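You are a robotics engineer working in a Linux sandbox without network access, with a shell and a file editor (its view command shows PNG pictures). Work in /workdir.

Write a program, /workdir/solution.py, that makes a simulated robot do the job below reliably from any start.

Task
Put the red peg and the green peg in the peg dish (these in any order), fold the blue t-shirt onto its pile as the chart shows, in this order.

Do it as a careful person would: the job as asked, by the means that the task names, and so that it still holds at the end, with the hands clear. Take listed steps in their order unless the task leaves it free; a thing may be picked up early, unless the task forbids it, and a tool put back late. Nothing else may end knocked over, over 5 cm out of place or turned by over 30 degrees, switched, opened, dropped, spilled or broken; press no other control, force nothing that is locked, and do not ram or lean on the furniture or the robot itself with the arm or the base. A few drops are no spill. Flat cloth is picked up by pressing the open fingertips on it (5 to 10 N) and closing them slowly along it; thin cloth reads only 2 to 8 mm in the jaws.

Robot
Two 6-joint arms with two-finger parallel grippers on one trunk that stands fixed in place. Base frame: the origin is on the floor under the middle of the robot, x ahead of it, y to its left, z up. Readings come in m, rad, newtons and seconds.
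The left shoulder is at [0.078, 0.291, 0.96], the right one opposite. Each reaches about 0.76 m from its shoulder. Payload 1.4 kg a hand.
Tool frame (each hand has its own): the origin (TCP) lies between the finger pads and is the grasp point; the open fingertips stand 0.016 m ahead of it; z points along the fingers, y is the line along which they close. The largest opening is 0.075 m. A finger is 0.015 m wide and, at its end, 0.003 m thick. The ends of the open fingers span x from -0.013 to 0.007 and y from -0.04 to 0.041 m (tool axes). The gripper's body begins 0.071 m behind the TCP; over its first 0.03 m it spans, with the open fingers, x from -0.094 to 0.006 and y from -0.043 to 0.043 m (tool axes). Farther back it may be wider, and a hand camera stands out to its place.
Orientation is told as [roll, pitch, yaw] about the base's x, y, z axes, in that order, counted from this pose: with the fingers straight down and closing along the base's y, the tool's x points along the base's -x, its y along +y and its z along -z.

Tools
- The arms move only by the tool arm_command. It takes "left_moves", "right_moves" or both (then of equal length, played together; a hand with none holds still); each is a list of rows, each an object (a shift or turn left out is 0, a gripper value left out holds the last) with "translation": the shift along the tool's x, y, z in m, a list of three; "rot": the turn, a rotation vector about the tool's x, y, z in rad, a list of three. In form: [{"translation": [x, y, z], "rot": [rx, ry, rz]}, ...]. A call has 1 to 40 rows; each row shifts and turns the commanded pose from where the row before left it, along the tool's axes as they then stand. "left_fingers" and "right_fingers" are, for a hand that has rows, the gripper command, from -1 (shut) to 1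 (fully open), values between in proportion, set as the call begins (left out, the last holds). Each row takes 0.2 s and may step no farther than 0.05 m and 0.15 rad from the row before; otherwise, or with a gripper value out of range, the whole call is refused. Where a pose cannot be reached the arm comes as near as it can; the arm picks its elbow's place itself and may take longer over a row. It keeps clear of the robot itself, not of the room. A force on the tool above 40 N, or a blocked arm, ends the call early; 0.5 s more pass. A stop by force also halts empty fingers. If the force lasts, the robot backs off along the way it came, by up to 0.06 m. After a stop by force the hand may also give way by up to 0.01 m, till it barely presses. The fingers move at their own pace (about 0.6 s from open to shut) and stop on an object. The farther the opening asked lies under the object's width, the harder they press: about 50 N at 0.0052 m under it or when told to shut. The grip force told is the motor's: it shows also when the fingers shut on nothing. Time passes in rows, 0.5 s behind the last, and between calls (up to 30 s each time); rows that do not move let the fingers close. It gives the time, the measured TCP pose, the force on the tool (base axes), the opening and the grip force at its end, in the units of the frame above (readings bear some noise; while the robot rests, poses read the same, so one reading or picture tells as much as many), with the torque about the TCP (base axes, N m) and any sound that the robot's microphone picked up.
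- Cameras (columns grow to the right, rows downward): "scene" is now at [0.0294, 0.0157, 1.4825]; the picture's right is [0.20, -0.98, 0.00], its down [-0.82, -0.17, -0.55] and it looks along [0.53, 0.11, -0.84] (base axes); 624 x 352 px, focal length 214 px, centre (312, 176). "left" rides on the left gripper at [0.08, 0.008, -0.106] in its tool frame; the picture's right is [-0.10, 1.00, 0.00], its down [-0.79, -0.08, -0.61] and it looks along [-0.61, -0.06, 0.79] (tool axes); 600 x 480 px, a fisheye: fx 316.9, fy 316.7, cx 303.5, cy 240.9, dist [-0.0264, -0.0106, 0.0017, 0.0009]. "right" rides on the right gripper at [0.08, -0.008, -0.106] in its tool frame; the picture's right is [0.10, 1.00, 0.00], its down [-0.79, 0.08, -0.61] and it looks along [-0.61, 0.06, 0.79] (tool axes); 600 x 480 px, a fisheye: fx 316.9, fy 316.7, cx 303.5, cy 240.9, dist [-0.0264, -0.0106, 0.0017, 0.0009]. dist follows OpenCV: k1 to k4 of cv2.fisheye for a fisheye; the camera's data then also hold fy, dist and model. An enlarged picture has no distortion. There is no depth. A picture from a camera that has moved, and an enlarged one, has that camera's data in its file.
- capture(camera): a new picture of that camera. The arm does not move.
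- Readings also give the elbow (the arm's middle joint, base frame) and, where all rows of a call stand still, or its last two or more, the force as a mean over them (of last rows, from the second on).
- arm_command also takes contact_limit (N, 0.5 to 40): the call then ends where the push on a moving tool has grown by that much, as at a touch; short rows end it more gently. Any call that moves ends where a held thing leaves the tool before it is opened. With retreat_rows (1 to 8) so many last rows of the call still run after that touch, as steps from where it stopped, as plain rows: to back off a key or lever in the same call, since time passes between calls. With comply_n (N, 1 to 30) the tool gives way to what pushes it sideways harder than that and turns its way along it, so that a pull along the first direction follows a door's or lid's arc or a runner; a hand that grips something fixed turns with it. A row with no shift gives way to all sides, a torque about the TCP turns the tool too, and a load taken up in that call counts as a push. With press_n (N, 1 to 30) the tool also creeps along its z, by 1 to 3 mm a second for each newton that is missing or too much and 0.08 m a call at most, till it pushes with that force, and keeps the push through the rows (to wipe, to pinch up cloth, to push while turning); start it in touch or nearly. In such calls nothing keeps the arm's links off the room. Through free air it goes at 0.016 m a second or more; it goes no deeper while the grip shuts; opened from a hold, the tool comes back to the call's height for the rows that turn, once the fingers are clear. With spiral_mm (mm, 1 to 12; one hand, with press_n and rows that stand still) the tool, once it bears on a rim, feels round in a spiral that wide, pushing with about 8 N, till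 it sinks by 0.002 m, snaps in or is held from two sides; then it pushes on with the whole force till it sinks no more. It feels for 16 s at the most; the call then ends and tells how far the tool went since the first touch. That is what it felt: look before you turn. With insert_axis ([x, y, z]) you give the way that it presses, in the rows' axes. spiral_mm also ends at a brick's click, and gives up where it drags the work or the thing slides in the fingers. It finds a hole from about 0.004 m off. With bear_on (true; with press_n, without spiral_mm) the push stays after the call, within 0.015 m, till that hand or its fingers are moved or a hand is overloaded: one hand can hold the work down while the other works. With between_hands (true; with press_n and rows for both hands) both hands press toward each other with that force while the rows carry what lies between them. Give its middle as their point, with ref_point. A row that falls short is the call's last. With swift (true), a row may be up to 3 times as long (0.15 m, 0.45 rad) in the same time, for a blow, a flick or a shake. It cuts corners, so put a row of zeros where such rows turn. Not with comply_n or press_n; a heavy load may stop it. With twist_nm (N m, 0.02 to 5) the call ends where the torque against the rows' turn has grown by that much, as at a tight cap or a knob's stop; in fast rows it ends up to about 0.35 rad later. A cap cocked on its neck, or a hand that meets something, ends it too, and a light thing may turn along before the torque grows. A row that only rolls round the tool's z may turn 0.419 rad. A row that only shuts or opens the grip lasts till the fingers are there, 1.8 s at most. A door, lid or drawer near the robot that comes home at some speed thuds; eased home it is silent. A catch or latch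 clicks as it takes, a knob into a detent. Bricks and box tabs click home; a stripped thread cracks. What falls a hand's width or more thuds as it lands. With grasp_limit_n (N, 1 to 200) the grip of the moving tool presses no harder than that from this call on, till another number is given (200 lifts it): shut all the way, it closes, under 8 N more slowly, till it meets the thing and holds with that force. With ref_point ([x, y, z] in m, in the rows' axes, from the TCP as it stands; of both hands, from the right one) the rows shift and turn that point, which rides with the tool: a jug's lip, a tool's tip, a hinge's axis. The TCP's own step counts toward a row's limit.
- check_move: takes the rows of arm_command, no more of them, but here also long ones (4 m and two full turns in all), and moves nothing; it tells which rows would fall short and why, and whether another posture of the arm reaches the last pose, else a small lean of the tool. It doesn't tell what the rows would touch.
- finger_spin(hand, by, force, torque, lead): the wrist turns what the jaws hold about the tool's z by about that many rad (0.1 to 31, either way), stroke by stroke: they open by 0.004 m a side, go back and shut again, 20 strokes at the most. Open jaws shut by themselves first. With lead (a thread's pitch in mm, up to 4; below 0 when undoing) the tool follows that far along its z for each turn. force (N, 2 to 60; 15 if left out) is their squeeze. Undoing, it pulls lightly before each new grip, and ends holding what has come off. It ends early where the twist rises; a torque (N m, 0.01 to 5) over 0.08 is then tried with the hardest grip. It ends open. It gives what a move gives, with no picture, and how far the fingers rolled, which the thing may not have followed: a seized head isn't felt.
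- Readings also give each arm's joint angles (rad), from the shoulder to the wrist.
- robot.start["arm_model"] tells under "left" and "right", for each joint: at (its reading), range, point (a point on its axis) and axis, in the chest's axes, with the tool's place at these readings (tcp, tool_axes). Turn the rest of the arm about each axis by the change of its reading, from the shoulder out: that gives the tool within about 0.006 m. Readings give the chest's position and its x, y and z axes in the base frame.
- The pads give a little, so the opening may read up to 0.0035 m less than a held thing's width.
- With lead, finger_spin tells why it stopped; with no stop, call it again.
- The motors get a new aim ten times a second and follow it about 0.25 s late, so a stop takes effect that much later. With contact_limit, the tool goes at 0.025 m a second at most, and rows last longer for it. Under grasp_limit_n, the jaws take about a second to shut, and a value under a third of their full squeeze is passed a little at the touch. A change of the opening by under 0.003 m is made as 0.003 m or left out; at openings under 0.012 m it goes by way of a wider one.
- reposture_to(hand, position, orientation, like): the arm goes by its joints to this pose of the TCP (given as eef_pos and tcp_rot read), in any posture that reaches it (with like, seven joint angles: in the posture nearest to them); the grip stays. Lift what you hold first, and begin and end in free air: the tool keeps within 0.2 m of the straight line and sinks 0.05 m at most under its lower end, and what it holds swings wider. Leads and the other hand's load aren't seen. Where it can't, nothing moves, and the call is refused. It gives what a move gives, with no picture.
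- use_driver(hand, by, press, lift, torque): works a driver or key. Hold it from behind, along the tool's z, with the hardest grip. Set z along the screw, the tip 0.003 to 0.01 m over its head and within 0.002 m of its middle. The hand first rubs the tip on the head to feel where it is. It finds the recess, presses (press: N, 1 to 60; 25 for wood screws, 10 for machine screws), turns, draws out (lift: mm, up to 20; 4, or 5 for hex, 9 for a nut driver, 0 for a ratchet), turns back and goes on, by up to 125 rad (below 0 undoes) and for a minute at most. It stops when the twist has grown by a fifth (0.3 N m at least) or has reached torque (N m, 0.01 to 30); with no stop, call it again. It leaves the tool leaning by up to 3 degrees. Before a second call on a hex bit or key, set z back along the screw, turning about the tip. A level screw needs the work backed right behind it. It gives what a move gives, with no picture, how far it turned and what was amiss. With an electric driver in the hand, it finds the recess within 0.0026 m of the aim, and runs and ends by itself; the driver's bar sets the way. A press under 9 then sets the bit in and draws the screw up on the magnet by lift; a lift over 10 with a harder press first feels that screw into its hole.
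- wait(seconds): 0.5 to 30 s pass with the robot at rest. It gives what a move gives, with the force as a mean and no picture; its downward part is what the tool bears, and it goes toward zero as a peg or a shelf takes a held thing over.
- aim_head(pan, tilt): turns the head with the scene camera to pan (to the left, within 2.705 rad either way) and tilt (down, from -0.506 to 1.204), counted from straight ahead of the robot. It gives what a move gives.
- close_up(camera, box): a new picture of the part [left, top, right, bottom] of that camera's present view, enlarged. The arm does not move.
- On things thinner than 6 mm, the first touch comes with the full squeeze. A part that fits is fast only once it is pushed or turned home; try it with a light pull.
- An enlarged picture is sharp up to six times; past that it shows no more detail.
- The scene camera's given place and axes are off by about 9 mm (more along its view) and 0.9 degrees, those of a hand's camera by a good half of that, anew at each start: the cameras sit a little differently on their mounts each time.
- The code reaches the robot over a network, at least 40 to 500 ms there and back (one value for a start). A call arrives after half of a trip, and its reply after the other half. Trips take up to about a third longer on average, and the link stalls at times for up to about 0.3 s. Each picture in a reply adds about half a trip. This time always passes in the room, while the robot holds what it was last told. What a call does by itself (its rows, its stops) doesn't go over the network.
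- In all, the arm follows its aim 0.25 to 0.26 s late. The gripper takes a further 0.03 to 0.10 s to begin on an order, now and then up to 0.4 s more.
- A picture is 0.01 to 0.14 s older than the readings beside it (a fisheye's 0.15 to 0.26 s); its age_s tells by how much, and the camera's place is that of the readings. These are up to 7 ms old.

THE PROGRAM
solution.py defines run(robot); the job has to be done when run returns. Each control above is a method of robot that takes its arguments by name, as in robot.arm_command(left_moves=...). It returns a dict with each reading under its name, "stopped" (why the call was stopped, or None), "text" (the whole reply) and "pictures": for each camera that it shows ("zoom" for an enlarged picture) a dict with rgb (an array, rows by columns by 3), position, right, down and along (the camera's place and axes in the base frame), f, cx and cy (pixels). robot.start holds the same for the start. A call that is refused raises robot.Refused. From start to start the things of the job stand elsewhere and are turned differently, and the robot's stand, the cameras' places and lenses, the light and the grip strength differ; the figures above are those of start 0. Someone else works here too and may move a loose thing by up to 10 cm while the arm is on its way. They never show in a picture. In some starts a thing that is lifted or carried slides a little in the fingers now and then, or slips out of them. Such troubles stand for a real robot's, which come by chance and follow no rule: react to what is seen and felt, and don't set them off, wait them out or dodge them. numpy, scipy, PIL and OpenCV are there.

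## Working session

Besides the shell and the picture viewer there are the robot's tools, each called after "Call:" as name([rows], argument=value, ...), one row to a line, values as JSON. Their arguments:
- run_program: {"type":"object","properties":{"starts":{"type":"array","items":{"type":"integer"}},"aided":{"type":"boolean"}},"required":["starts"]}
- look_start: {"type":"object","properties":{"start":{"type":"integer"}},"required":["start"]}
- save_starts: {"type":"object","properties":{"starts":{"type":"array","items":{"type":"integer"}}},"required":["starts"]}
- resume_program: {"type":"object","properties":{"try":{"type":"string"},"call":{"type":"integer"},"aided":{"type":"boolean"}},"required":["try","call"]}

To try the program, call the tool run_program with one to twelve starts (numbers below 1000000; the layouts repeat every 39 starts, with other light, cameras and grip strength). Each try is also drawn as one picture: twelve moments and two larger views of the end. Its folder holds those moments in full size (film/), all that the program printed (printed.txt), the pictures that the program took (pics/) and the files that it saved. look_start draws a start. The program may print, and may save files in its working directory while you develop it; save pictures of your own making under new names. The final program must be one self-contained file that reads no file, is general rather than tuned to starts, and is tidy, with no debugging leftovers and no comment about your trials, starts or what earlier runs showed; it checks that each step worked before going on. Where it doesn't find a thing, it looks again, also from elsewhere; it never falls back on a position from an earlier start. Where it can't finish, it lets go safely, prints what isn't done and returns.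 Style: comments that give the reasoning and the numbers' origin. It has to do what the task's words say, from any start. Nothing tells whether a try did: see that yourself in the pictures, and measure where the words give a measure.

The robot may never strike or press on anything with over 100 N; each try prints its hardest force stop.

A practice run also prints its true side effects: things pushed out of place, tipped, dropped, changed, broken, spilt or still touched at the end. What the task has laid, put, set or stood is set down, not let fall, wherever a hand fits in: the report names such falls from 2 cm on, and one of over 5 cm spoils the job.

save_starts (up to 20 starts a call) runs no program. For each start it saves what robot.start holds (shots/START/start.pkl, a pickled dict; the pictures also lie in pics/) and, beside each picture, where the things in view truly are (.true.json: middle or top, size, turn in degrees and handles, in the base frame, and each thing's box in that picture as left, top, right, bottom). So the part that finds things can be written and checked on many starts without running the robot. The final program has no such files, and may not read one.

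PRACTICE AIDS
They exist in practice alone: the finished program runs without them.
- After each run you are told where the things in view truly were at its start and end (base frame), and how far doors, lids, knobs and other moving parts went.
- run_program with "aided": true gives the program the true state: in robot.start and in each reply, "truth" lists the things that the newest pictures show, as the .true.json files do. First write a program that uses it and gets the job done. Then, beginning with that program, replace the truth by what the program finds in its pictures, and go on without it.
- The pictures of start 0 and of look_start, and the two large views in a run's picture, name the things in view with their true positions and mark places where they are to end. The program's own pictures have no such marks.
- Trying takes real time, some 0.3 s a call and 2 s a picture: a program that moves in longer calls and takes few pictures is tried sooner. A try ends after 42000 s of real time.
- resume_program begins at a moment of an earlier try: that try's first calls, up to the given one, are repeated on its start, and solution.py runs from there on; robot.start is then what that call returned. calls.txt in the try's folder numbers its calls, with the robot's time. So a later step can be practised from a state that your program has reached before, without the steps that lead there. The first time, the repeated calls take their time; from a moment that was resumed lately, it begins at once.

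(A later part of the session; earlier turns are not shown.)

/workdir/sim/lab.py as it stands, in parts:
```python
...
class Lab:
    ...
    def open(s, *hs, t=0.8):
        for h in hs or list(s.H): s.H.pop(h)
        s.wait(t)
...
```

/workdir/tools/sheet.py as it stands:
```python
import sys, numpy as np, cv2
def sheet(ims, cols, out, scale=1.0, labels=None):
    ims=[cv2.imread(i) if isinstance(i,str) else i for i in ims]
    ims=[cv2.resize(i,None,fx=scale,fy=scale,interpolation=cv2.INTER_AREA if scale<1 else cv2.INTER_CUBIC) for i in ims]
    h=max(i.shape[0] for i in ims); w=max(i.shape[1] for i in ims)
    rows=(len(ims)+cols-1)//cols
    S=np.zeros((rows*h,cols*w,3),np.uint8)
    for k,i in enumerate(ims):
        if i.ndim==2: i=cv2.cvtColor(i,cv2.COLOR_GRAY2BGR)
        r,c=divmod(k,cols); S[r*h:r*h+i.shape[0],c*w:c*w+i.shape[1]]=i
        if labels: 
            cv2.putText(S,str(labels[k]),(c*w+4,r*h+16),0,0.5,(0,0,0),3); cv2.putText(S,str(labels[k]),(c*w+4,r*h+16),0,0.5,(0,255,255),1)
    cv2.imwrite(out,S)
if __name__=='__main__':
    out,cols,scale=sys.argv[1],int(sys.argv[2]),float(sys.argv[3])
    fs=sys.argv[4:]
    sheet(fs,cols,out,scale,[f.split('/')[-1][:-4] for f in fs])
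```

```bash
cd /workdir && cat p/f_pegs.py p/f_push.py tools/dev.py
```

```text
# ---------------------------------------------------------------- the table and the pegs
PEG_HEIGHT, DISH_FLOOR, DISH_RIM, PILE_TOP = 0.016, TABLE + 0.004, TABLE + 0.03, TABLE + 0.042


class Table:
    """Where things are, as the head camera last saw them with the arms parked."""

    def __init__(self, body):
        self.body = body
        body.park()
        body.robot.aim_head(pan=0.0, tilt=1.0)
        self.depth = self.chart = self.pile = None
        self.survey()

    def survey(self):
        self.body.park()
        view = self.view = self.body.scene()
        cloths, self.dish = find_cloths(view), find_dish(view)
        if not cloths or self.dish is None:
            raise Trouble('the shirt or the dish is not in sight')
        room, things = self.body.room, np.any(cloths + [self.dish], 0)
        if self.depth is None:
            self.depth = find_front(view, things)
            self.chart = find_chart(view, things, self.depth)
            room.put('chart', self.chart, TABLE + 0.27)
        self.shirt = cloths[0]
        self.pile = hull(cloths[-1]) if len(cloths) > 1 else np.zeros(MAP_SHAPE, bool)
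        room.put('pile', self.pile, PILE_TOP)
        room.put('dish', self.dish & ~grown(self.dish, -0.006), DISH_RIM)

    def free_ground(self):
        """Map of the distance to the nearest thing or edge."""
        return np.minimum(distance_to(self.shirt | self.pile | self.dish | self.chart), self.depth)


def find_peg(view, colour, allowed):
    """Middle and direction of the peg of that colour within a map region, or None."""
    mask, vivid, light = view.on_level(TABLE + PEG_HEIGHT / 2, getattr(view, colour), view.vivid, view.light)
    found = parts(grown(grown(mask & allowed, 0.006), -0.006), 0.0003)
    for part in sorted(found, key=lambda part: -np.percentile(vivid[part], 90)):
        middle, size, _ = rectangle(part)
        on_table = np.percentile(light[grown(part, 0.03) & ~part], 75) > np.log(120)
        if size[0] < 0.045 and size[1] < 0.11 and on_table:
            return middle, bearing(np.linalg.eigh(np.cov(MAP_POINTS[part].T))[1][:, 1])
    return None


def peg_route(room, peg, goals, max_tilt):
    """The best hand, and its grips on a peg and at one of some goals (point, direction, slack).

    Both grips have nearly the same tilt, so that the peg comes down level.
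    """
    best = (np.inf, None)
    for hand in BOTH:
        cost, q = grips(room, hand, at_height(peg[0], TABLE), peg[1] + np.pi / 2, 0.25, max_tilt)
        for point, direction, slack in goals if len(q) else []:
            cost_to, q_to = grips(room, hand, point, direction + np.pi / 2, slack, max_tilt)
            tilt, tilt_to = (forward(hand, a)[1][:, 2, 0] for a in (q, q_to))
            total = cost[:, None] + cost_to + np.where(np.abs(tilt[:, None] - tilt_to) < 0.14, 0, np.inf)
            if total.size and total.min() < best[0]:
                i, j = np.unravel_index(np.argmin(total), total.shape)
                best = (total.min(), (hand, q[i], q_to[j]))
    return best[1]


def peg_goals(table, colour):
    """Places for a peg in the dish, and free spots on the way there for a change of hands."""
    middle, _, turn = rectangle(table.dish)
    other = find_peg(table.view, 'green' if colour == 'red' else 'red', grown(table.dish, -0.01))
    # The pegs lie side by side, 0.022 m to either side of the dish's middle.
    ways = turn + np.pi / 2 * np.arange(4)
    if other is not None:
        ways = [min(other[1] + np.pi * np.arange(2),
                    key=lambda way: across(heading(way)) @ (other[0] - middle))]
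    free = MAP_POINTS[(table.free_ground() > 0.06) & (MAP_POINTS[..., 0] > 0.24)][::41]
    spots = free[np.argsort(length(free - [0.3, 0.05]))[:40:4]]
    return ([(at_height(middle + 0.022 * across(heading(way)), DISH_FLOOR), way, 0.5) for way in ways],
            [(at_height(spot, TABLE), 0.0, np.pi / 2) for spot in spots])


def has_peg(body, hand):
    return 0.008 < body.opening(hand) < 0.024


def set_peg_down(body, hand, place):
    body.press({hand: place}, 4.0)
    body.fingers([hand], 0.032, grasp_limit_n=200)
    body.lead({hand: [place + 0.06 * UP]})


def carry_peg(body, table, colour, peg):
    """One try to bring a peg into the dish, or else to where the other hand reaches it."""
    in_dish, on_the_way = peg_goals(table, colour)
    # Look from close by, since the peg may have been moved and the head camera is 0.02 m off.
    for _ in range(3):
        for max_tilt, direct in itertools.product((0.5, 0.75), (True, False)):
            goals = in_dish if direct else [g for g in on_the_way if length(g[0][:2] - peg[0]) > 0.15]
            if route := peg_route(body.room, peg, goals, max_tilt):
                break
        else:
            raise Trouble(f'the {colour} peg is out of reach')
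        hand, grip, goal = route
        body.park([1 - hand])
        body.transit({hand: shifted(hand, grip, 0.06 * UP)}, opening=FULL_OPENING)
        planned, peg = peg, find_peg(body.hand_view(hand), colour, length(MAP_POINTS - peg[0]) < 0.15)
        note('peg', colour, planned, 'hand', hand, 'dish', bool(direct), 'seen', peg)  #dev
        if peg is None:
            return
        if length(peg[0] - planned[0]) < 0.025 and abs(wrap(peg[1] - planned[1], np.pi)) < 0.2:
            break
    low = forward(hand, grip)[0] + at_height(peg[0] - planned[0], 0.0)
    with body.room.touching('pile', 'dish'):        # the grip was planned clear of them, as the head sees all three
        body.press({hand: low}, 5.0, opening=0.042)
    body.grasp(hand, 25)
    body.lead({hand: [low + 0.06 * UP]}, opening=None if has_peg(body, hand) else 0.042)
    if has_peg(body, hand):
        body.transit({hand: shifted(hand, goal, 0.06 * UP)}, speed=0.24)
    if not has_peg(body, hand):
        return
    low = forward(hand, goal)[0]
    if direct:
        dish = find_dish(body.hand_view(hand))
        note('dish', rectangle(table.dish)[0], dish is not None and rectangle(dish))  #dev
        if dish is not None and rectangle(dish)[1][0] > 0.1:
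            low[:2] += rectangle(dish)[0] - rectangle(table.dish)[0]
            body.room.put('dish', dish & ~grown(dish, -0.006), DISH_RIM)
    set_peg_down(body, hand, low)


def put_pegs(body, table):
    for _ in range(10):
        reach = (table.depth > 0) & (length(MAP_POINTS) < 0.9) & ~table.chart & ~table.pile
        pegs = {colour: find_peg(table.view, colour, reach) for colour in ('red', 'green')}
        loose = [colour for colour, peg in pegs.items()
                 if peg is None or sample(distance_to(table.dish), peg[0]) > -0.008]
        if not loose:
            return
        found = [colour for colour in loose if pegs[colour]]
        if not found:
            raise Trouble(f'the {loose[0]} peg is not in sight')
        with contextlib.suppress(Blocked):
            carry_peg(body, table, found[0], pegs[found[0]])
        for hand in BOTH:
            if has_peg(body, hand):
                free = MAP_POINTS[(table.free_ground() > 0.06) & (MAP_POINTS[..., 0] > 0.28)]
                set_peg_down(body, hand, at_height(free[np.argmin(length(free - body.tip(hand)[:2]))], TABLE))
        table.survey()
    raise Trouble('the pegs are not in the dish')


# ---------------------------------------------------------------- sliding the pile and the dish
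# Both may stand where the shirt has to be spread, and the pile where only one hand reaches it.
# They are slid as far as need be, and back again in the end.
PILE_SIZE, DISH_SIZE = np.array([0.212, 0.176]), np.array([0.13, 0.12])
PUSH_GAP = 0.035        # the fingers come down this far from a side, which covers the head camera's error
CORNERS = np.array([[1, 1], [-1, 1], [-1, -1], [1, -1], [1, 1]]) / 2
# All pushes that are considered: the way, the side, the slant off its normal (with more, the
# fingers slide along the side), and the turn on the way.
WAYS, SIDES, SLANTS, TURNS = (a.ravel() for a in np.meshgrid(
    np.geomspace(0.008, 0.22, 13), np.arange(4) * np.pi / 2, np.linspace(-0.25, 0.25, 5),
    np.linspace(-3, 3, 5), indexing='ij'))
TURNS = TURNS * WAYS


def placed(points, middle, angle):
    """Points (ahead, to the left) of a thing, for one or many poses of it."""
    ahead = heading(np.asarray(angle))[..., None, :]
    return middle[..., None, :] + points[:, :1] * ahead + points[:, 1:] * across(ahead)


def drawing_path(body, start, goal, top):
    """The best hand, and its joints on the way, for drawing a flat thing from one middle and angle to another."""
    shares, best = np.linspace(0, 1, 7), (np.inf, None)
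    turns = shares * wrap(goal[1] - start[1])
    tracks = placed(np.array([[0, 0], [-0.03, 0], [-0.06, 0], [0.04, 0]]),
                    start[0] + np.outer(shares, goal[0] - start[0]), start[1] + turns)
    for hand, k in itertools.product(BOTH, range(tracks.shape[1])):
        track = at_height(tracks[:, k] + body.offset(hand), top)
        costs, poses = grips(body.room, hand, track[0], start[1] + np.pi / 2, np.pi / 2, 0.5, turns[-1])
        axes = forward(hand, poses)[1]
        path = inverse(hand, track[:, None], np.array([turned(axes, turn) for turn in turns]))
        costs += (0.15 * k + 10 * beyond(np.maximum(JOINT_MIN - path, path - JOINT_MAX)).max((0, 2))
                  + 100 * beyond(MARGIN - body.room.clearance(forward(hand, path)[2])).max((0, 2)))
        if costs.size and costs.min() < best[0]:
            best = (costs.min(), (hand, path[:, np.argmin(costs)]))
    if best[1] is None:
        raise Blocked('a thing that has to be slid is out of reach')
    note('drag hand', best[1][0], 'cost', best[0])  #dev
    return best[1]


def draw(body, start, goal, top, force):
    """Lay the open fingers on a flat thing and draw it over the table. Returns where its middle has got to."""
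    hand, path = drawing_path(body, start, goal, top)
    tips = forward(hand, path)[0]
    body.transit({hand: shifted(hand, path[0], 0.06 * UP)}, opening=FULL_OPENING)
    body.press({hand: tips[0]}, force)
    # The soft arm trails a dragging command by some 0.002 m for each newton, so that reaches farther.
    error, lead = body.tip(hand) - tips[0], at_height(0.002 * force * unit((tips[-1] - tips[0])[:2]), 0.0)
    rows = np.tile(body.joints(), (len(path), 1, 1))
    rows[1:, hand] = [pressing(hand, shifted(hand, q, error + lead), force) for q in path[1:]]
    body.play(rows, [hand], 0.1)
    note('drag short', tips[-1] + error - body.tip(hand))  #dev
    middle = goal[0] + (body.tip(hand) - error - tips[-1])[:2]
    body.lead({hand: [body.tip(hand) + 0.06 * UP]})
    body.park()
    return middle


class Box:
    """The pile or the dish: where it stands, where it was found, and how it is slid."""

    def __init__(self, body, name, colour_map, size, top, middle, angle):
        self.body, self.name, self.colour_map, self.size, self.top = body, name, colour_map, size, top
        self.middle, self.angle = middle, angle
        self.border = along_border(CORNERS * size, 0.012)
        self.shortfall = {}                 # by how much pushes fell short, for each hand and side
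        self.beside = np.zeros(MAP_SHAPE, bool)     # map of what has its colour but is no part of it
        self.locate()
        self.home = (self.middle, self.angle)

    def locate(self):
        """Look for the box round where it should be.

        The head sees the near sides low and the far sides high, so the outline is taken at
        two thirds of the height. A shirt on top makes that up to 0.01 m wider all round.
        """
        view = self.body.scene(self.middle + 0.27 * heading(np.arange(8) * np.pi / 4))
        seen = self.colour_map(view, (TABLE + 2 * self.top) / 3) & ~self.beside
        fits = [fit_shape(grown(seen, -rim), self.border, self.middle, self.angle, 0.12, 0.5) for rim in (0, 0.01)]
        misfit, self.middle, self.angle = min(fits, key=lambda fit: fit[0])
        note(self.name, self.middle, np.degrees(self.angle), 'misfit', misfit)  #dev
        if misfit > 0.016:
            raise Trouble(f'the {self.name} is not in sight')
        corners = placed(CORNERS * self.size, self.middle, self.angle)
        self.map = polygon(corners)
        self.cover = hull(self.map | polygon(view.cast(view.pixels(at_height(corners, self.top)), TABLE)))
        self.body.room.put(self.name, self.map, self.top)

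    def from_home(self, middle, angle):
        return length(middle - self.home[0]) + self.size[0] / 2 * np.abs(wrap(angle - self.home[1]))

    def best_pose(self, cost):
        """Of the poses within 0.35 m and 0.4 rad of the present one, that of the least cost."""
        x, y, turn = (a.ravel() for a in np.meshgrid(*[np.linspace(-0.35, 0.35, 71)] * 2, np.linspace(-0.4, 0.4, 9)))
        middles, angles = self.middle + np.stack([x, y], -1), self.angle + turn
        best = np.argmin(cost(middles, angles))
        return middles[best], angles[best]

    def drag(self, cost):
        """Draw the box to the pose of the least cost. At 13 N the folded shirts hold better on each other than on the table."""
        for _ in range(3):
            middle, angle = self.best_pose(cost)
            note('drag goal', middle, np.degrees(angle), 'cost', cost(self.middle, self.angle), '->', cost(middle, angle))  #dev
            if cost(self.middle, self.angle) < cost(middle, angle) + 0.018:
                return
            with self.body.room.touching(self.name):
                self.middle, self.angle = draw(self.body, (self.middle, self.angle), (middle, angle), self.top, 13.0), angle
            self.locate()

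    def _contacts(self):
        """Where each push meets its side, and whether that is possible.

        Friction under a sliding box acts at its corners, so a force whose line passes the middle
        at d bends its way by d / (half diagonal)^2 for each metre. Two fingertips carry the
        force anywhere between them.
        """
        inward, across_side = heading(self.angle + SIDES), np.abs(np.sin(SIDES)) > 0.5
        deep, wide = self.size[1 * across_side] / 2, self.size[1 * ~across_side] / 2
        wanted = -((deep ** 2 + wide ** 2) * TURNS / WAYS + deep * np.sin(SLANTS)) / np.cos(SLANTS)
        aside = np.clip(wanted, 0.055 - wide, wide - 0.055)
        return aside[:, None] * across(inward) - deep[:, None] * inward, np.abs(wanted - aside) < 0.03

    def _pose(self, k, contact):
        """The best hand, joints and opening with which push k begins, or None.

        The flat side of the fingers faces the box, or their slanting side if they lean well
        back. Where they lean sideways for reach they are brought together, so that the upper
        fingertip stays below the top of the lowest shirt.
        """
        inward = heading(self.angle + SIDES[k])
        lead, lean = (a.ravel() for a in np.meshgrid([-0.05, -0.2, 0.55], np.linspace(-0.7, 0.7, 15)))
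        axes = tool_axes(bearing(inward) + np.pi * (lead < 0), lead)
        axes = Rotation.from_rotvec(np.outer(lean, at_height(inward, 0.0))).as_matrix() @ axes
        opening = np.minimum(FULL_OPENING, 0.01 / (np.abs(np.sin(lean)) + 1e-6))
        heights = TABLE + 0.009 + opening / 2 * np.abs(np.sin(lean))
        tips = np.stack([self.middle + contact - PUSH_GAP * inward, self._track(k, contact)[-1]])
        q = inverse(BOTH[:, None, None], at_height(tips, 0.0)[:, None] + np.outer(heights, UP),
                    np.stack([axes, turned(axes, TURNS[k])]))
        spare = np.minimum(q - JOINT_MIN, JOINT_MAX - q).min((1, 3))
        cost = 2 * lean ** 2 + (lead + 0.2) ** 2 + 2 * np.maximum(0.2 - spare, 0)
        for hand, way in sorted(zip(*np.nonzero(spare > 0.02)), key=cost.__getitem__)[:6]:
            if self.body.room.clearance(forward(hand, q[hand, :, way])[2]).min() > MARGIN / 2:
                return hand, q[hand, 0, way], opening[way]
        return None

    def _track(self, k, contact):
        shares = np.linspace(0, 1, 5)
        ahead = heading(self.angle + SIDES[k] + SLANTS[k] + shares * TURNS[k] / 2)
        return (self.middle + shares[:, None] * WAYS[k] * ahead
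                + length(contact) * heading(bearing(contact) + shares * TURNS[k]))

    def _plan(self, cost, room_left):
        """The first of the two pushes that lower the cost most, or None if none is worth making."""
        contacts, possible = self._contacts()
        _, short, spots = np.unique(np.round(contacts / 0.03), True, True, axis=0)
        possible &= np.array([self._pose(k, contacts[k]) is not None for k in short])[spots.ravel()]
        pushes = np.flatnonzero(possible)
        effort = 0.008 + WAYS[pushes] * (0.02 + 0.2 * SLANTS[pushes] ** 2) + 0.01 * np.abs(TURNS[pushes])

        def after(middle, angle):
            return (middle + WAYS[pushes, None] * heading(angle + (SIDES + SLANTS + TURNS / 2)[pushes]),
                    angle + TURNS[pushes])

        middles, angles = after(self.middle, self.angle)
        once = cost(middles, angles)
        twice = np.min(cost(*after(middles[:, None], angles[:, None])) + effort, -1, initial=np.inf)
        total = effort + np.minimum(once, 0.92 * twice + 0.08 * once) + 3 * np.maximum(-room_left(middles), 0)
        for best in np.argsort(total)[:200]:
            if total[best] > cost(self.middle, self.angle) - 0.006:
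                break
            if pose := self._pose(pushes[best], contacts[pushes[best]]):
                return pushes[best], contacts[pushes[best]], *pose
        return None

    def push(self, cost, free):
        """Push the box by its sides to where the cost of its middle and angle is least.

        free maps the distance to other things and to the table's edge.
        """
        body, spare = self.body, min(sample(free, self.middle), self.size[1] / 2 + 0.01)
        for _ in range(8):
            with body.room.touching(self.name):
                plan = self._plan(cost, lambda middles: sample(free, middles) - spare)
            if not plan:
                return
            k, contact, hand, q, opening = plan
            inward, key, track = heading(self.angle + SIDES[k]), (hand, SIDES[k]), self._track(k, contact)
            goal = track[-1] - length(contact) * heading(bearing(contact) + TURNS[k])
            note('push', self.name, 'side', round(SIDES[k] / np.pi * 2), 'slant', SLANTS[k], 'way', WAYS[k], 'turn', np.degrees(TURNS[k]), 'expect', goal, 'hand', hand, 'opening', opening, 'short', self.shortfall.get(key))  #dev
            above = (self.top - TABLE + 0.03) * UP
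            body.transit({hand: shifted(hand, q, above)}, opening=opening)
            tip, axes, _ = forward(hand, q)
            track = tip + at_height(track - track[0] + (PUSH_GAP + self.shortfall.get(key, 0.0)) * inward, 0.0)
            back = track[-1] - at_height(0.025 * inward, 0.0)
            turns = np.array([turned(axes, share * TURNS[k]) for share in (0, 0, 0, 0.25, 0.5, 0.75, 1, 1, 1)])
            with body.room.touching(self.name):
                body.lead({hand: [tip + 0.025 * UP, tip, *track, back, back + above]}, turns={hand: turns},
                          speed=[0.12, 0.04, 0.06] + [0.1] * 5 + [0.2])
            body.room.put(self.name, self.map | (length(MAP_POINTS - goal) < self.size[0] / 2), self.top)
            body.park()
            self.middle, self.angle = goal, self.angle + TURNS[k]
            self.locate()
            self.shortfall[key] = np.clip(self.shortfall.get(key, 0.0) + (goal - self.middle) @ inward, -0.025, 0.03)


def find_pile(body, table):
    """The pile is the print with an outline of the right size round it; its angle is that of the collar."""
    view = body.scene(MAP_POINTS[grown(table.shirt | table.pile, 0.03)][::50])
    cloth, border = cloth_map(view, PILE_TOP - 0.014), along_border(CORNERS * PILE_SIZE, 0.012)
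    fits = [fit_shape(cloth, border, sun, angle, 0.024, 0.4) for sun, angle in find_prints(view, PILE_TOP)]
    if not fits:
        raise Trouble('the pile is not in sight')
    return Box(body, 'pile', cloth_map, PILE_SIZE, PILE_TOP, *min(fits, key=lambda fit: fit[0])[1:])


# ---- development only
import time as _time, builtins as _b, pickle as _pk, traceback as _tb
np.set_printoptions(precision=3, suppress=True, linewidth=220)
_log = open('log.txt', 'w')
_T0 = _time.time(); CAP = 55; import os as _os, re as _re; START = int(_re.findall(r'\d+', _os.getcwd())[-1])
def note(*a): _b.print('   #', *[round(float(x), 4) if isinstance(x, (float, np.floating)) else x for x in a], file=_log, flush=True)
def dump(name, img): cv2.imwrite(name + '.png', img)
class Spy:
    def __init__(s, r): s.r = r; s.start = r.start; s.Refused = r.Refused; s.n = 0; s.body = None; s.truth = r.start.get('truth'); s.cpu = _time.process_time()
    def __getattr__(s, name):
        def call(**kw):
            if _time.time() - _T0 > CAP * 60: raise TimeoutError('dev cap')
            t = _time.time(); cpu = _time.process_time() - s.cpu; r = getattr(s.r, name)(**kw); s.n += 1; s.truth = r.get('truth', s.truth)
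            hs = [h for h in HANDS if h + '_moves' in kw and h + '_eef_pos' in r]
            msg = f"{s.n:3d} t={r.get('t')} cpu {cpu:.1f} real {_time.time() - t:.0f} {name} " + ' '.join(f'{k}={len(v) if "moves" in k else round(v, 2) if isinstance(v, float) else v}' for k, v in kw.items())
            for h in hs: msg += f"\n      {h[0]} p={np.array(r[h + '_eef_pos'])} F={r[h + '_contact_force']} w={r[h + '_gripper_width']}"
            for l in r['text'].split('\n'):
                if l and not l.startswith(('t:', 'chest', 'head', 'left_', 'right_', 'left joints allow', 'right joints allow', 'stops so far')) and name not in ('capture', 'close_up'): msg += '\n      !! ' + l[:600]
            _b.print(msg, file=_log, flush=True); s.cpu = _time.process_time(); return r
        return call
def true(body, name='blue t-shirt'):
    return next((t for t in body.robot.truth or [] if t['name'] == name and 'centre' in t), None)
_send0 = Body._send
def _send1(s, path, hands, opening, **o):
    ok = _send0(s, path, hands, opening, **o)
    note('lag mm', *[((s.pose(h)[0] - forward(h, s.aim[h])[0]) * 1000).round(0) for h in hands], 'mrad', *[((s.aim[h] - s.joints()[h]) * 1000).round(0) for h in hands]); return ok
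Body._send = _send1
_run = run
def run(robot):
    try: main(Spy(robot))
    except Exception: note(_tb.format_exc())
def look(body, tag):
    p = np.array([body.tip(h) for h in BOTH if np.abs(body.aim[h] - PARK[h]).max() > 0.2]); m = p.mean(0)
    c = body.wide.pixels(m - UP * max(m[2] - TABLE - 0.04, 0) / 2 + [0.04, 0, 0]); r = np.array([110, 62]) * (1.4 if m[2] > 1.05 else 1.0)
    body.robot.close_up(camera='scene', box=np.clip([c - r, c + r], 0, [624, 352]).astype(int).ravel().tolist()); tell(body, tag)
def tell(body, tag):
    t = true(body); note('TRUE', tag, t and {k: t.get(k) for k in ('own_corners', 'neck', 'lies_open', 'top_z', 'size', 'centre', 'yaw')}, 'tips', body.tip(0), body.tip(1))
PEEK = False
def peek(body, hands):
    if PEEK:
        for h in hands: body.robot.capture(camera=HANDS[h])
def resumed(robot):
    robot.start = dict(robot.start); robot.start['pictures'] = {h: robot.capture(camera=h)['pictures'][h] for h in HANDS}
    return Body(robot)
def slabs(body): note('TRUE', [(t['name'][:6], t['centre'], t.get('yaw', t.get('turn_deg'))) for t in body.robot.truth or [] if t['name'] in ('folded blue t-shirt', 'peg dish') and 'centre' in t])
```

```bash
cd /workdir && ls runs | tail -20; for s in 030_start43 030_start50 030_start53 030_start64; do echo == $s; grep -E "TRUE|package|box |far fold" runs/$s/log.txt | tail -14 | cut -c1-420; done; ls runs/031*; ls runs/031*/pics | head -40
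```

```text
028_start5
028_start8
028_start9
029_start42
029_start46
029_start48
029_start52
029_start55
029_start63
029_start66
029_start69
030_start43
030_start50
030_start53
030_start56
030_start59
030_start64
030_start71
030_start75
031_start64
== 030_start43
   # TRUE laid {'own_corners': [[0.316, 0.196, 0.768], [0.485, 0.236, 0.749], [0.598, -0.063, 0.753], [0.455, -0.059, 0.756]], 'neck': [0.372, -0.177, 0.753], 'lies_open': 0.62, 'top_z': 0.786, 'size': None, 'centre': [0.404, 0.02, 0.749], 'yaw': None} tips [0.296 0.176 0.763] [ 0.322 -0.136  0.759]
   # TRUE seen {'own_corners': [[0.32, 0.206, 0.754], [0.485, 0.236, 0.75], [0.598, -0.063, 0.753], [0.457, -0.06, 0.752]], 'neck': [0.378, -0.177, 0.742], 'lies_open': 0.65, 'top_z': 0.778, 'size': None, 'centre': [0.403, 0.02, 0.748], 'yaw': None} tips [0.16  0.473 1.025] [ 0.161 -0.471  1.025]
   # TRUE seen {'own_corners': [[0.32, 0.206, 0.754], [0.485, 0.236, 0.75], [0.598, -0.063, 0.753], [0.457, -0.06, 0.752]], 'neck': [0.378, -0.177, 0.742], 'lies_open': 0.65, 'top_z': 0.778, 'size': None, 'centre': [0.403, 0.02, 0.748], 'yaw': None} tips [0.16  0.473 1.025] [ 0.161 -0.471  1.025]
   # far fold: widths {0: np.float64(0.158), 1: 0.16} points {0: np.float64(0.19210430605354928), 1: np.float64(0.2927004817219137)}
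   # TRUE folded {'own_corners': [[0.326, 0.209, 0.752], [0.445, 0.23, 0.775], [0.387, -0.079, 0.765], [0.46, -0.059, 0.751]], 'neck': [0.382, -0.177, 0.742], 'lies_open': 0.48, 'top_z': 0.78, 'size': None, 'centre': [0.39, 0.019, 0.75], 'yaw': None} tips [0.453 0.198 0.761] [ 0.386 -0.064  0.765]
   # TRUE seen {'own_corners': [[0.326, 0.209, 0.752], [0.437, 0.235, 0.769], [0.382, -0.086, 0.759], [0.461, -0.059, 0.75]], 'neck': [0.382, -0.176, 0.742], 'lies_open': 0.5, 'top_z': 0.779, 'size': None, 'centre': [0.39, 0.019, 0.75], 'yaw': None} tips [0.161 0.471 1.026] [ 0.164 -0.473  1.024]
   # box [0.377 0.022] -86.7341 size 0.1819 0.3931 fill 0.9884 widths [0.175 0.183 0.182 0.179 0.183]
   # TRUE folded {'own_corners': [[0.335, -0.053, 0.787], [0.463, -0.104, 0.771], [0.38, -0.085, 0.758], [0.463, -0.06, 0.744]], 'neck': [0.382, -0.175, 0.742], 'lies_open': 0.3, 'top_z': 0.797, 'size': None, 'centre': [0.395, -0.04, 0.754], 'yaw': None} tips [ 0.47  -0.084  0.77 ] [ 0.334 -0.051  0.769]
   # TRUE seen {'own_corners': [[0.336, -0.117, 0.766], [0.459, -0.112, 0.756], [0.377, -0.088, 0.755], [0.462, -0.061, 0.746]], 'neck': [0.382, -0.175, 0.742], 'lies_open': 0.3, 'top_z': 0.787, 'size': None, 'centre': [0.394, -0.041, 0.754], 'yaw': None} tips [0.164 0.479 1.03 ] [ 0.163 -0.474  1.024]
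   # box [ 0.388 -0.06 ] -87.3071 size 0.1967 0.2261 fill 0.9741 widths [0.193 0.201 0.201 0.193 0.176]
   # TRUE package hung {'own_corners': [[0.547, -0.274, 0.87], [0.497, -0.425, 0.902], [0.52, -0.314, 0.872], [0.527, -0.371, 0.907]], 'neck': [0.548, -0.299, 0.788], 'lies_open': 0.1, 'top_z': 1.053, 'size': None, 'centre': [0.544, -0.323, 0.942], 'yaw': None} tips [ 0.553 -0.263  1.024] [ 0.542 -0.393  1.029]
   # TRUE package laid {'own_corners': [[0.445, -0.263, 0.793], [0.364, -0.399, 0.754], [0.439, -0.322, 0.789], [0.414, -0.364, 0.802]], 'neck': [0.526, -0.3, 0.791], 'lies_open': 0.29, 'top_z': 0.839, 'size': None, 'centre': [0.385, -0.313, 0.801], 'yaw': None} tips [ 0.329 -0.245  0.811] [ 0.31  -0.374  0.806]
   # TRUE ON PILE {'own_corners': [[0.448, -0.264, 0.789], [0.367, -0.4, 0.753], [0.441, -0.322, 0.785], [0.418, -0.366, 0.798]], 'neck': [0.527, -0.3, 0.783], 'lies_open': 0.31, 'top_z': 0.839, 'size': None, 'centre': [0.386, -0.313, 0.798], 'yaw': None} tips [0.16  0.472 1.024] [ 0.163 -0.473  1.024]
   # TRUE [('peg di', [0.446, 0.405, 0.755], -170.0)]
== 030_start50
   # TRUE laid {'own_corners': [[0.325, 0.222, 0.754], [0.477, 0.255, 0.75], [0.616, -0.054, 0.743], [0.414, -0.12, 0.754]], 'neck': [0.399, -0.181, 0.742], 'lies_open': 0.73, 'top_z': 0.777, 'size': None, 'centre': [0.391, 0.01, 0.746], 'yaw': None} tips [0.271 0.206 0.754] [ 0.296 -0.155  0.76 ]
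   # TRUE seen {'own_corners': [[0.326, 0.211, 0.751], [0.474, 0.247, 0.749], [0.609, -0.063, 0.743], [0.409, -0.126, 0.754]], 'neck': [0.391, -0.187, 0.742], 'lies_open': 0.75, 'top_z': 0.766, 'size': None, 'centre': [0.386, 0.003, 0.745], 'yaw': None} tips [0.162 0.475 1.022] [ 0.161 -0.474  1.024]
   # TRUE seen {'own_corners': [[0.326, 0.211, 0.751], [0.474, 0.247, 0.749], [0.609, -0.063, 0.743], [0.409, -0.126, 0.754]], 'neck': [0.391, -0.187, 0.742], 'lies_open': 0.75, 'top_z': 0.766, 'size': None, 'centre': [0.386, 0.003, 0.745], 'yaw': None} tips [0.162 0.475 1.022] [ 0.161 -0.474  1.024]
   # far fold: widths {0: np.float64(0.1589223133424818), 1: 0.16} points {0: np.float64(0.2148670501920005), 1: np.float64(0.3165124339497268)}
   # TRUE folded {'own_corners': [[0.327, 0.216, 0.751], [0.395, 0.232, 0.773], [0.355, -0.083, 0.753], [0.414, -0.117, 0.753]], 'neck': [0.398, -0.179, 0.742], 'lies_open': 0.53, 'top_z': 0.776, 'size': None, 'centre': [0.366, 0.005, 0.747], 'yaw': None} tips [0.406 0.202 0.761] [ 0.35  -0.071  0.764]
   # TRUE seen {'own_corners': [[0.327, 0.216, 0.751], [0.368, 0.228, 0.756], [0.357, -0.079, 0.762], [0.413, -0.119, 0.753]], 'neck': [0.396, -0.18, 0.742], 'lies_open': 0.54, 'top_z': 0.777, 'size': None, 'centre': [0.365, 0.005, 0.747], 'yaw': None} tips [0.162 0.473 1.022] [ 0.164 -0.473  1.025]
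   # box [0.381 0.034] -82.8953 size 0.1892 0.4254 fill 0.9981 widths [0.177 0.186 0.187 0.192 0.197]
   # TRUE folded {'own_corners': [[0.34, -0.11, 0.772], [0.428, -0.137, 0.757], [0.356, -0.082, 0.761], [0.41, -0.113, 0.75]], 'neck': [0.395, -0.174, 0.742], 'lies_open': 0.29, 'top_z': 0.78, 'size': None, 'centre': [0.369, -0.062, 0.752], 'yaw': None} tips [ 0.46  -0.12   0.767] [ 0.309 -0.1    0.767]
   # TRUE seen {'own_corners': [[0.348, -0.168, 0.754], [0.426, -0.165, 0.751], [0.356, -0.107, 0.761], [0.408, -0.141, 0.75]], 'neck': [0.391, -0.201, 0.742], 'lies_open': 0.29, 'top_z': 0.779, 'size': None, 'centre': [0.369, -0.089, 0.752], 'yaw': None} tips [0.161 0.472 1.028] [ 0.164 -0.472  1.023]
   # box [ 0.387 -0.089] -84.0412 size 0.2014 0.2173 fill 0.9982 widths [0.204 0.2   0.197 0.204 0.204]
   # TRUE package hung {'own_corners': [[0.52, -0.247, 0.85], [0.5, -0.411, 0.845], [0.514, -0.308, 0.844], [0.551, -0.288, 0.843]], 'neck': [0.563, -0.287, 0.801], 'lies_open': 0.11, 'top_z': 1.032, 'size': None, 'centre': [0.532, -0.298, 0.919], 'yaw': None} tips [ 0.507 -0.235  1.017] [ 0.534 -0.387  1.021]
   # TRUE package laid {'own_corners': [[0.454, -0.244, 0.791], [0.467, -0.422, 0.759], [0.48, -0.321, 0.783], [0.497, -0.315, 0.788]], 'neck': [0.513, -0.312, 0.757], 'lies_open': 0.32, 'top_z': 0.827, 'size': None, 'centre': [0.41, -0.324, 0.791], 'yaw': None} tips [ 0.307 -0.273  0.805] [ 0.317 -0.43   0.804]
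   # TRUE ON PILE {'own_corners': [[0.455, -0.243, 0.79], [0.466, -0.421, 0.757], [0.48, -0.321, 0.783], [0.499, -0.314, 0.787]], 'neck': [0.513, -0.31, 0.754], 'lies_open': 0.33, 'top_z': 0.821, 'size': None, 'centre': [0.41, -0.323, 0.791], 'yaw': None} tips [0.162 0.476 1.025] [ 0.162 -0.474  1.023]
   # TRUE [('peg di', [0.359, 0.47, 0.755], 2.0)]
== 030_start53
   # TRUE laid {'own_corners': [[0.439, -0.25, 0.742], [0.277, -0.237, 0.747], [0.393, 0.092, 0.754], [0.55, 0.025, 0.741]], 'neck': [0.365, 0.172, 0.742], 'lies_open': 0.67, 'top_z': 0.782, 'size': None, 'centre': [0.366, -0.021, 0.747], 'yaw': None} tips [0.28  0.137 0.758] [ 0.261 -0.212  0.759]
   # TRUE seen {'own_corners': [[0.439, -0.25, 0.742], [0.278, -0.236, 0.747], [0.394, 0.091, 0.752], [0.55, 0.025, 0.741]], 'neck': [0.365, 0.172, 0.742], 'lies_open': 0.7, 'top_z': 0.776, 'size': None, 'centre': [0.366, -0.021, 0.746], 'yaw': None} tips [0.163 0.475 1.022] [ 0.161 -0.474  1.025]
   # TRUE seen {'own_corners': [[0.439, -0.25, 0.742], [0.278, -0.236, 0.747], [0.394, 0.091, 0.752], [0.55, 0.025, 0.741]], 'neck': [0.365, 0.172, 0.742], 'lies_open': 0.7, 'top_z': 0.776, 'size': None, 'centre': [0.366, -0.021, 0.746], 'yaw': None} tips [0.163 0.475 1.022] [ 0.161 -0.474  1.025]
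   # far fold: widths {1: np.float64(0.172), 0: 0.16} points {1: np.float64(0.22931038504268128), 0: np.float64(0.2955268159751915)}
   # TRUE folded {'own_corners': [[0.4, -0.25, 0.754], [0.285, -0.236, 0.747], [0.398, 0.085, 0.751], [0.338, 0.037, 0.762]], 'neck': [0.369, 0.169, 0.742], 'lies_open': 0.47, 'top_z': 0.785, 'size': None, 'centre': [0.344, -0.022, 0.75], 'yaw': None} tips [0.327 0.024 0.764] [ 0.395 -0.213  0.761]
   # TRUE seen {'own_corners': [[0.399, -0.25, 0.756], [0.285, -0.236, 0.747], [0.399, 0.087, 0.749], [0.33, 0.037, 0.765]], 'neck': [0.369, 0.169, 0.742], 'lies_open': 0.49, 'top_z': 0.774, 'size': None, 'centre': [0.345, -0.022, 0.748], 'yaw': None} tips [0.164 0.474 1.021] [ 0.161 -0.474  1.025]
   # box [ 0.376 -0.022] 86.2758 size 0.1823 0.4265 fill 0.9982 widths [0.184 0.184 0.179 0.177 0.18 ]
   # TRUE folded {'own_corners': [[0.412, 0.115, 0.776], [0.295, 0.096, 0.769], [0.399, 0.087, 0.745], [0.324, 0.049, 0.758]], 'neck': [0.369, 0.169, 0.742], 'lies_open': 0.25, 'top_z': 0.801, 'size': None, 'centre': [0.347, 0.062, 0.755], 'yaw': None} tips [0.284 0.105 0.772] [0.422 0.116 0.765]
   # TRUE seen {'own_corners': [[0.433, 0.164, 0.76], [0.311, 0.197, 0.758], [0.397, 0.097, 0.746], [0.321, 0.063, 0.759]], 'neck': [0.374, 0.181, 0.742], 'lies_open': 0.25, 'top_z': 0.797, 'size': None, 'centre': [0.345, 0.079, 0.755], 'yaw': None} tips [0.163 0.474 1.02 ] [ 0.163 -0.474  1.031]
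   # box [0.38  0.106] 79.4003 size 0.1985 0.2036 fill 0.9969 widths [0.192 0.202 0.203 0.198 0.194]
   # TRUE package hung {'own_corners': [[0.445, -0.099, 0.841], [0.456, -0.294, 0.824], [0.497, -0.191, 0.824], [0.482, -0.19, 0.882]], 'neck': [0.532, -0.146, 0.807], 'lies_open': 0.14, 'top_z': 1.022, 'size': None, 'centre': [0.489, -0.194, 0.914], 'yaw': None} tips [ 0.483 -0.131  1.011] [ 0.488 -0.274  1.003]
   # TRUE package laid {'own_corners': [[0.421, -0.121, 0.759], [0.437, -0.315, 0.767], [0.468, -0.211, 0.787], [0.403, -0.183, 0.791]], 'neck': [0.49, -0.15, 0.769], 'lies_open': 0.32, 'top_z': 0.83, 'size': None, 'centre': [0.373, -0.202, 0.792], 'yaw': None} tips [ 0.295 -0.142  0.819] [ 0.297 -0.282  0.804]
   # TRUE ON PILE {'own_corners': [[0.421, -0.121, 0.759], [0.437, -0.315, 0.767], [0.47, -0.211, 0.785], [0.404, -0.182, 0.791]], 'neck': [0.491, -0.15, 0.769], 'lies_open': 0.34, 'top_z': 0.828, 'size': None, 'centre': [0.374, -0.202, 0.791], 'yaw': None} tips [0.162 0.476 1.02 ] [ 0.162 -0.473  1.021]
   # TRUE [('peg di', [0.358, 0.556, 0.755], 93.0), ('folded', [0.358, -0.245, 0.771], -104.0), ('folded', [0.367, -0.252, 0.75], -106.0)]
== 030_start64
   # TRUE laid {'own_corners': [[0.461, -0.251, 0.742], [0.301, -0.228, 0.752], [0.416, 0.094, 0.752], [0.595, 0.049, 0.743]], 'neck': [0.386, 0.173, 0.742], 'lies_open': 0.71, 'top_z': 0.777, 'size': None, 'centre': [0.388, -0.019, 0.747], 'yaw': None} tips [0.304 0.152 0.757] [ 0.275 -0.212  0.762]
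   # TRUE seen {'own_corners': [[0.46, -0.251, 0.742], [0.303, -0.228, 0.751], [0.417, 0.093, 0.751], [0.595, 0.049, 0.743]], 'neck': [0.388, 0.173, 0.742], 'lies_open': 0.72, 'top_z': 0.773, 'size': None, 'centre': [0.388, -0.019, 0.746], 'yaw': None} tips [0.162 0.473 1.024] [ 0.16  -0.475  1.022]
   # TRUE seen {'own_corners': [[0.46, -0.251, 0.742], [0.303, -0.228, 0.751], [0.417, 0.093, 0.751], [0.595, 0.049, 0.743]], 'neck': [0.388, 0.173, 0.742], 'lies_open': 0.72, 'top_z': 0.773, 'size': None, 'centre': [0.388, -0.019, 0.746], 'yaw': None} tips [0.162 0.473 1.024] [ 0.16  -0.475  1.022]
   # far fold: widths {1: np.float64(0.172), 0: 0.16} points {1: np.float64(0.22978692997152225), 0: np.float64(0.3097928824174572)}
   # TRUE folded {'own_corners': [[0.409, -0.245, 0.756], [0.315, -0.232, 0.75], [0.422, 0.089, 0.75], [0.336, 0.061, 0.766]], 'neck': [0.391, 0.168, 0.742], 'lies_open': 0.48, 'top_z': 0.781, 'size': None, 'centre': [0.366, -0.02, 0.75], 'yaw': None} tips [0.337 0.056 0.765] [ 0.409 -0.216  0.763]
   # TRUE seen {'own_corners': [[0.413, -0.247, 0.751], [0.315, -0.232, 0.75], [0.422, 0.089, 0.75], [0.329, 0.063, 0.763]], 'neck': [0.391, 0.169, 0.742], 'lies_open': 0.48, 'top_z': 0.778, 'size': None, 'centre': [0.366, -0.02, 0.749], 'yaw': None} tips [0.163 0.473 1.025] [ 0.162 -0.473  1.021]
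   # box [ 0.372 -0.026] 86.906 size 0.1761 0.4295 fill 0.9967 widths [0.173 0.179 0.171 0.174 0.173]
   # TRUE folded {'own_corners': [[0.428, 0.121, 0.781], [0.321, 0.118, 0.777], [0.422, 0.087, 0.744], [0.32, 0.075, 0.754]], 'neck': [0.391, 0.167, 0.742], 'lies_open': 0.25, 'top_z': 0.796, 'size': None, 'centre': [0.367, 0.061, 0.755], 'yaw': None} tips [0.308 0.119 0.767] [0.44  0.122 0.769]
   # TRUE seen {'own_corners': [[0.455, 0.16, 0.768], [0.333, 0.161, 0.751], [0.422, 0.087, 0.746], [0.322, 0.072, 0.755]], 'neck': [0.392, 0.167, 0.742], 'lies_open': 0.26, 'top_z': 0.789, 'size': None, 'centre': [0.368, 0.062, 0.754], 'yaw': None} tips [0.162 0.472 1.025] [ 0.16  -0.469  1.031]
   # box [0.38  0.083] 85.7601 size 0.2 0.2061 fill 0.9963 widths [0.195 0.199 0.205 0.201 0.191]
   # TRUE package hung {'own_corners': [[0.503, -0.092, 0.836], [0.487, -0.283, 0.833], [0.528, -0.147, 0.874], [0.505, -0.214, 0.879]], 'neck': [0.554, -0.171, 0.814], 'lies_open': 0.1, 'top_z': 1.029, 'size': None, 'centre': [0.519, -0.192, 0.923], 'yaw': None} tips [ 0.508 -0.13   1.013] [ 0.515 -0.269  1.005]
   # TRUE package laid {'own_corners': [[0.45, -0.117, 0.762], [0.452, -0.319, 0.761], [0.463, -0.189, 0.796], [0.438, -0.218, 0.788]], 'neck': [0.509, -0.188, 0.783], 'lies_open': 0.31, 'top_z': 0.832, 'size': None, 'centre': [0.392, -0.213, 0.796], 'yaw': None} tips [ 0.312 -0.155  0.819] [ 0.313 -0.297  0.804]
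   # TRUE ON PILE {'own_corners': [[0.449, -0.116, 0.762], [0.452, -0.318, 0.76], [0.465, -0.189, 0.794], [0.439, -0.218, 0.787]], 'neck': [0.511, -0.188, 0.783], 'lies_open': 0.32, 'top_z': 0.827, 'size': None, 'centre': [0.392, -0.212, 0.794], 'yaw': None} tips [0.16  0.475 1.025] [ 0.162 -0.474  1.025]
   # TRUE [('peg di', [0.43, 0.431, 0.755], -90.0), ('folded', [0.466, -0.329, 0.771], -82.0), ('folded', [0.477, -0.327, 0.75], -83.0)]
calls.txt
film
film.png
log.txt
pics
printed.txt
solution.py
157_left.json
157_left.png
158_right.json
158_right.png
160_scene.json
160_scene.png
161_zoom.json
161_zoom.png
162_zoom.json
162_zoom.png
163_zoom.json
163_zoom.png
164_zoom.json
164_zoom.png
166_left.json
166_left.png
167_right.json
167_right.png
173_left.json
173_left.png
174_right.json
174_right.png
177_zoom.json
177_zoom.png
178_left.json
178_left.png
179_right.json
179_right.png
182_left.json
182_left.png
183_right.json
183_right.png
185_zoom.json
185_zoom.png
186_zoom.json
186_zoom.png
193_zoom.json
193_zoom.png
196_left.json
196_left.png
```

```bash
cd /workdir && ls runs/031_start64/pics | grep png | tr '\n' ' '; cd runs/031_start64/pics; python ../../../tools/sheet.py /workdir/view/a.png 3 0.7 $(ls *.png | grep -E "^1[3-6]" | head -12); python -c "
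from PIL import Image; print(Image.open('/workdir/view/a.png').size)"
```

```text
157_left.png 158_right.png 160_scene.png 161_zoom.png 162_zoom.png 163_zoom.png 164_zoom.png 166_left.png 167_right.png 173_left.png 174_right.png 177_zoom.png 178_left.png 179_right.png 182_left.png 183_right.png 185_zoom.png 186_zoom.png 193_zoom.png 196_left.png 197_right.png 199_right.png 200_left.png 204_right.png 205_left.png 208_zoom.png 209_left.png 210_right.png 212_zoom.png 213_left.png 214_right.png 218_left.png 219_right.png 221_zoom.png 223_left.png 224_right.png (1311, 1008)
```

View /workdir/view/a.png

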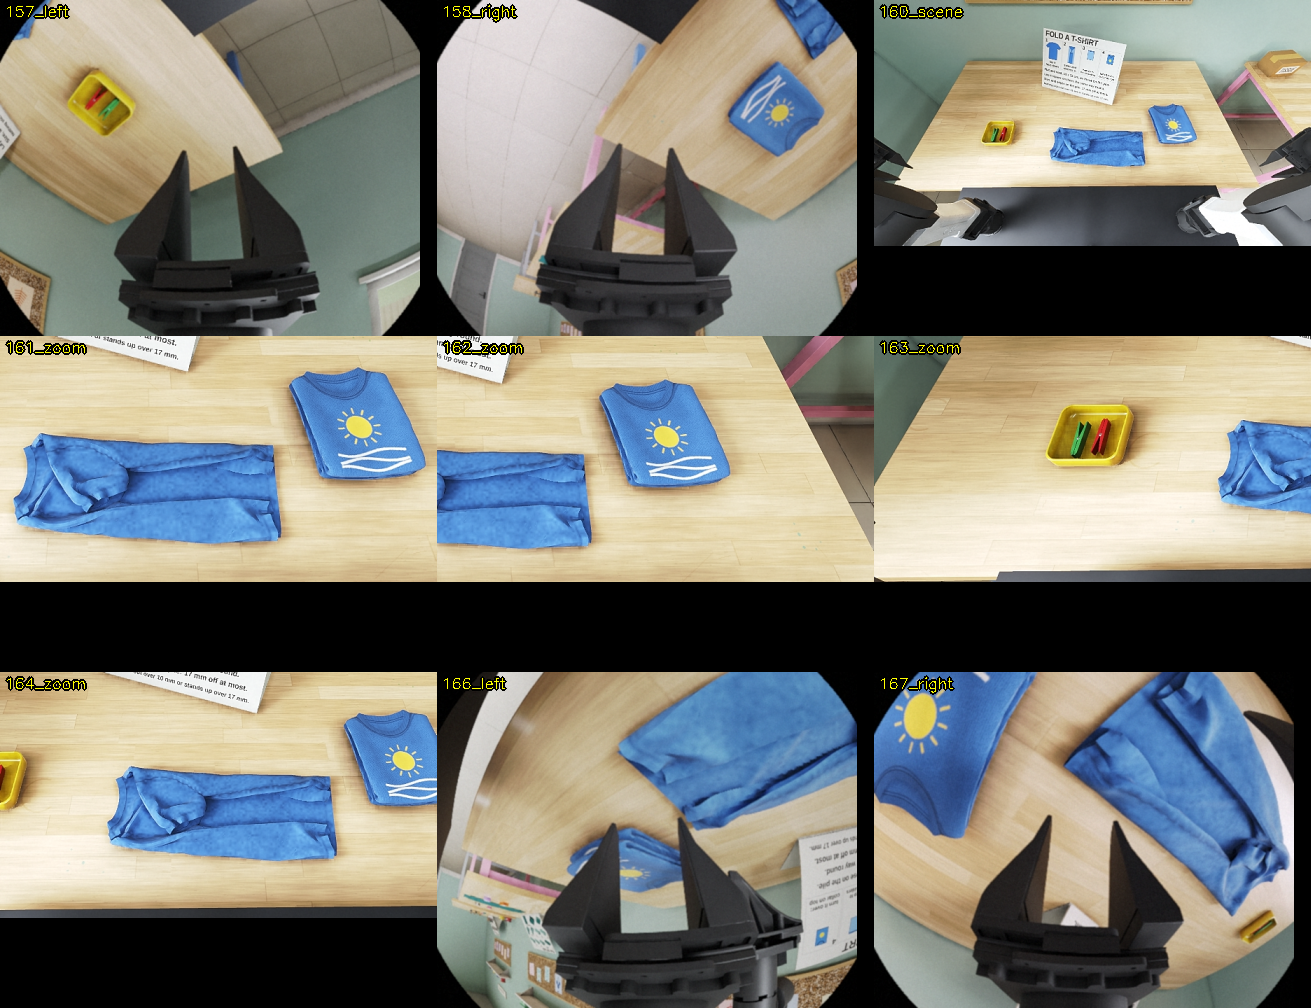

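```bash
cd /workdir/runs/031_start64/pics; python ../../../tools/sheet.py /workdir/view/a.png 3 0.7 177_zoom.png 178_left.png 179_right.png 182_left.png 183_right.png 185_zoom.png 199_right.png 200_left.png 204_right.png 205_left.png 208_zoom.png 221_zoom.png
```

```text
(no output)
```

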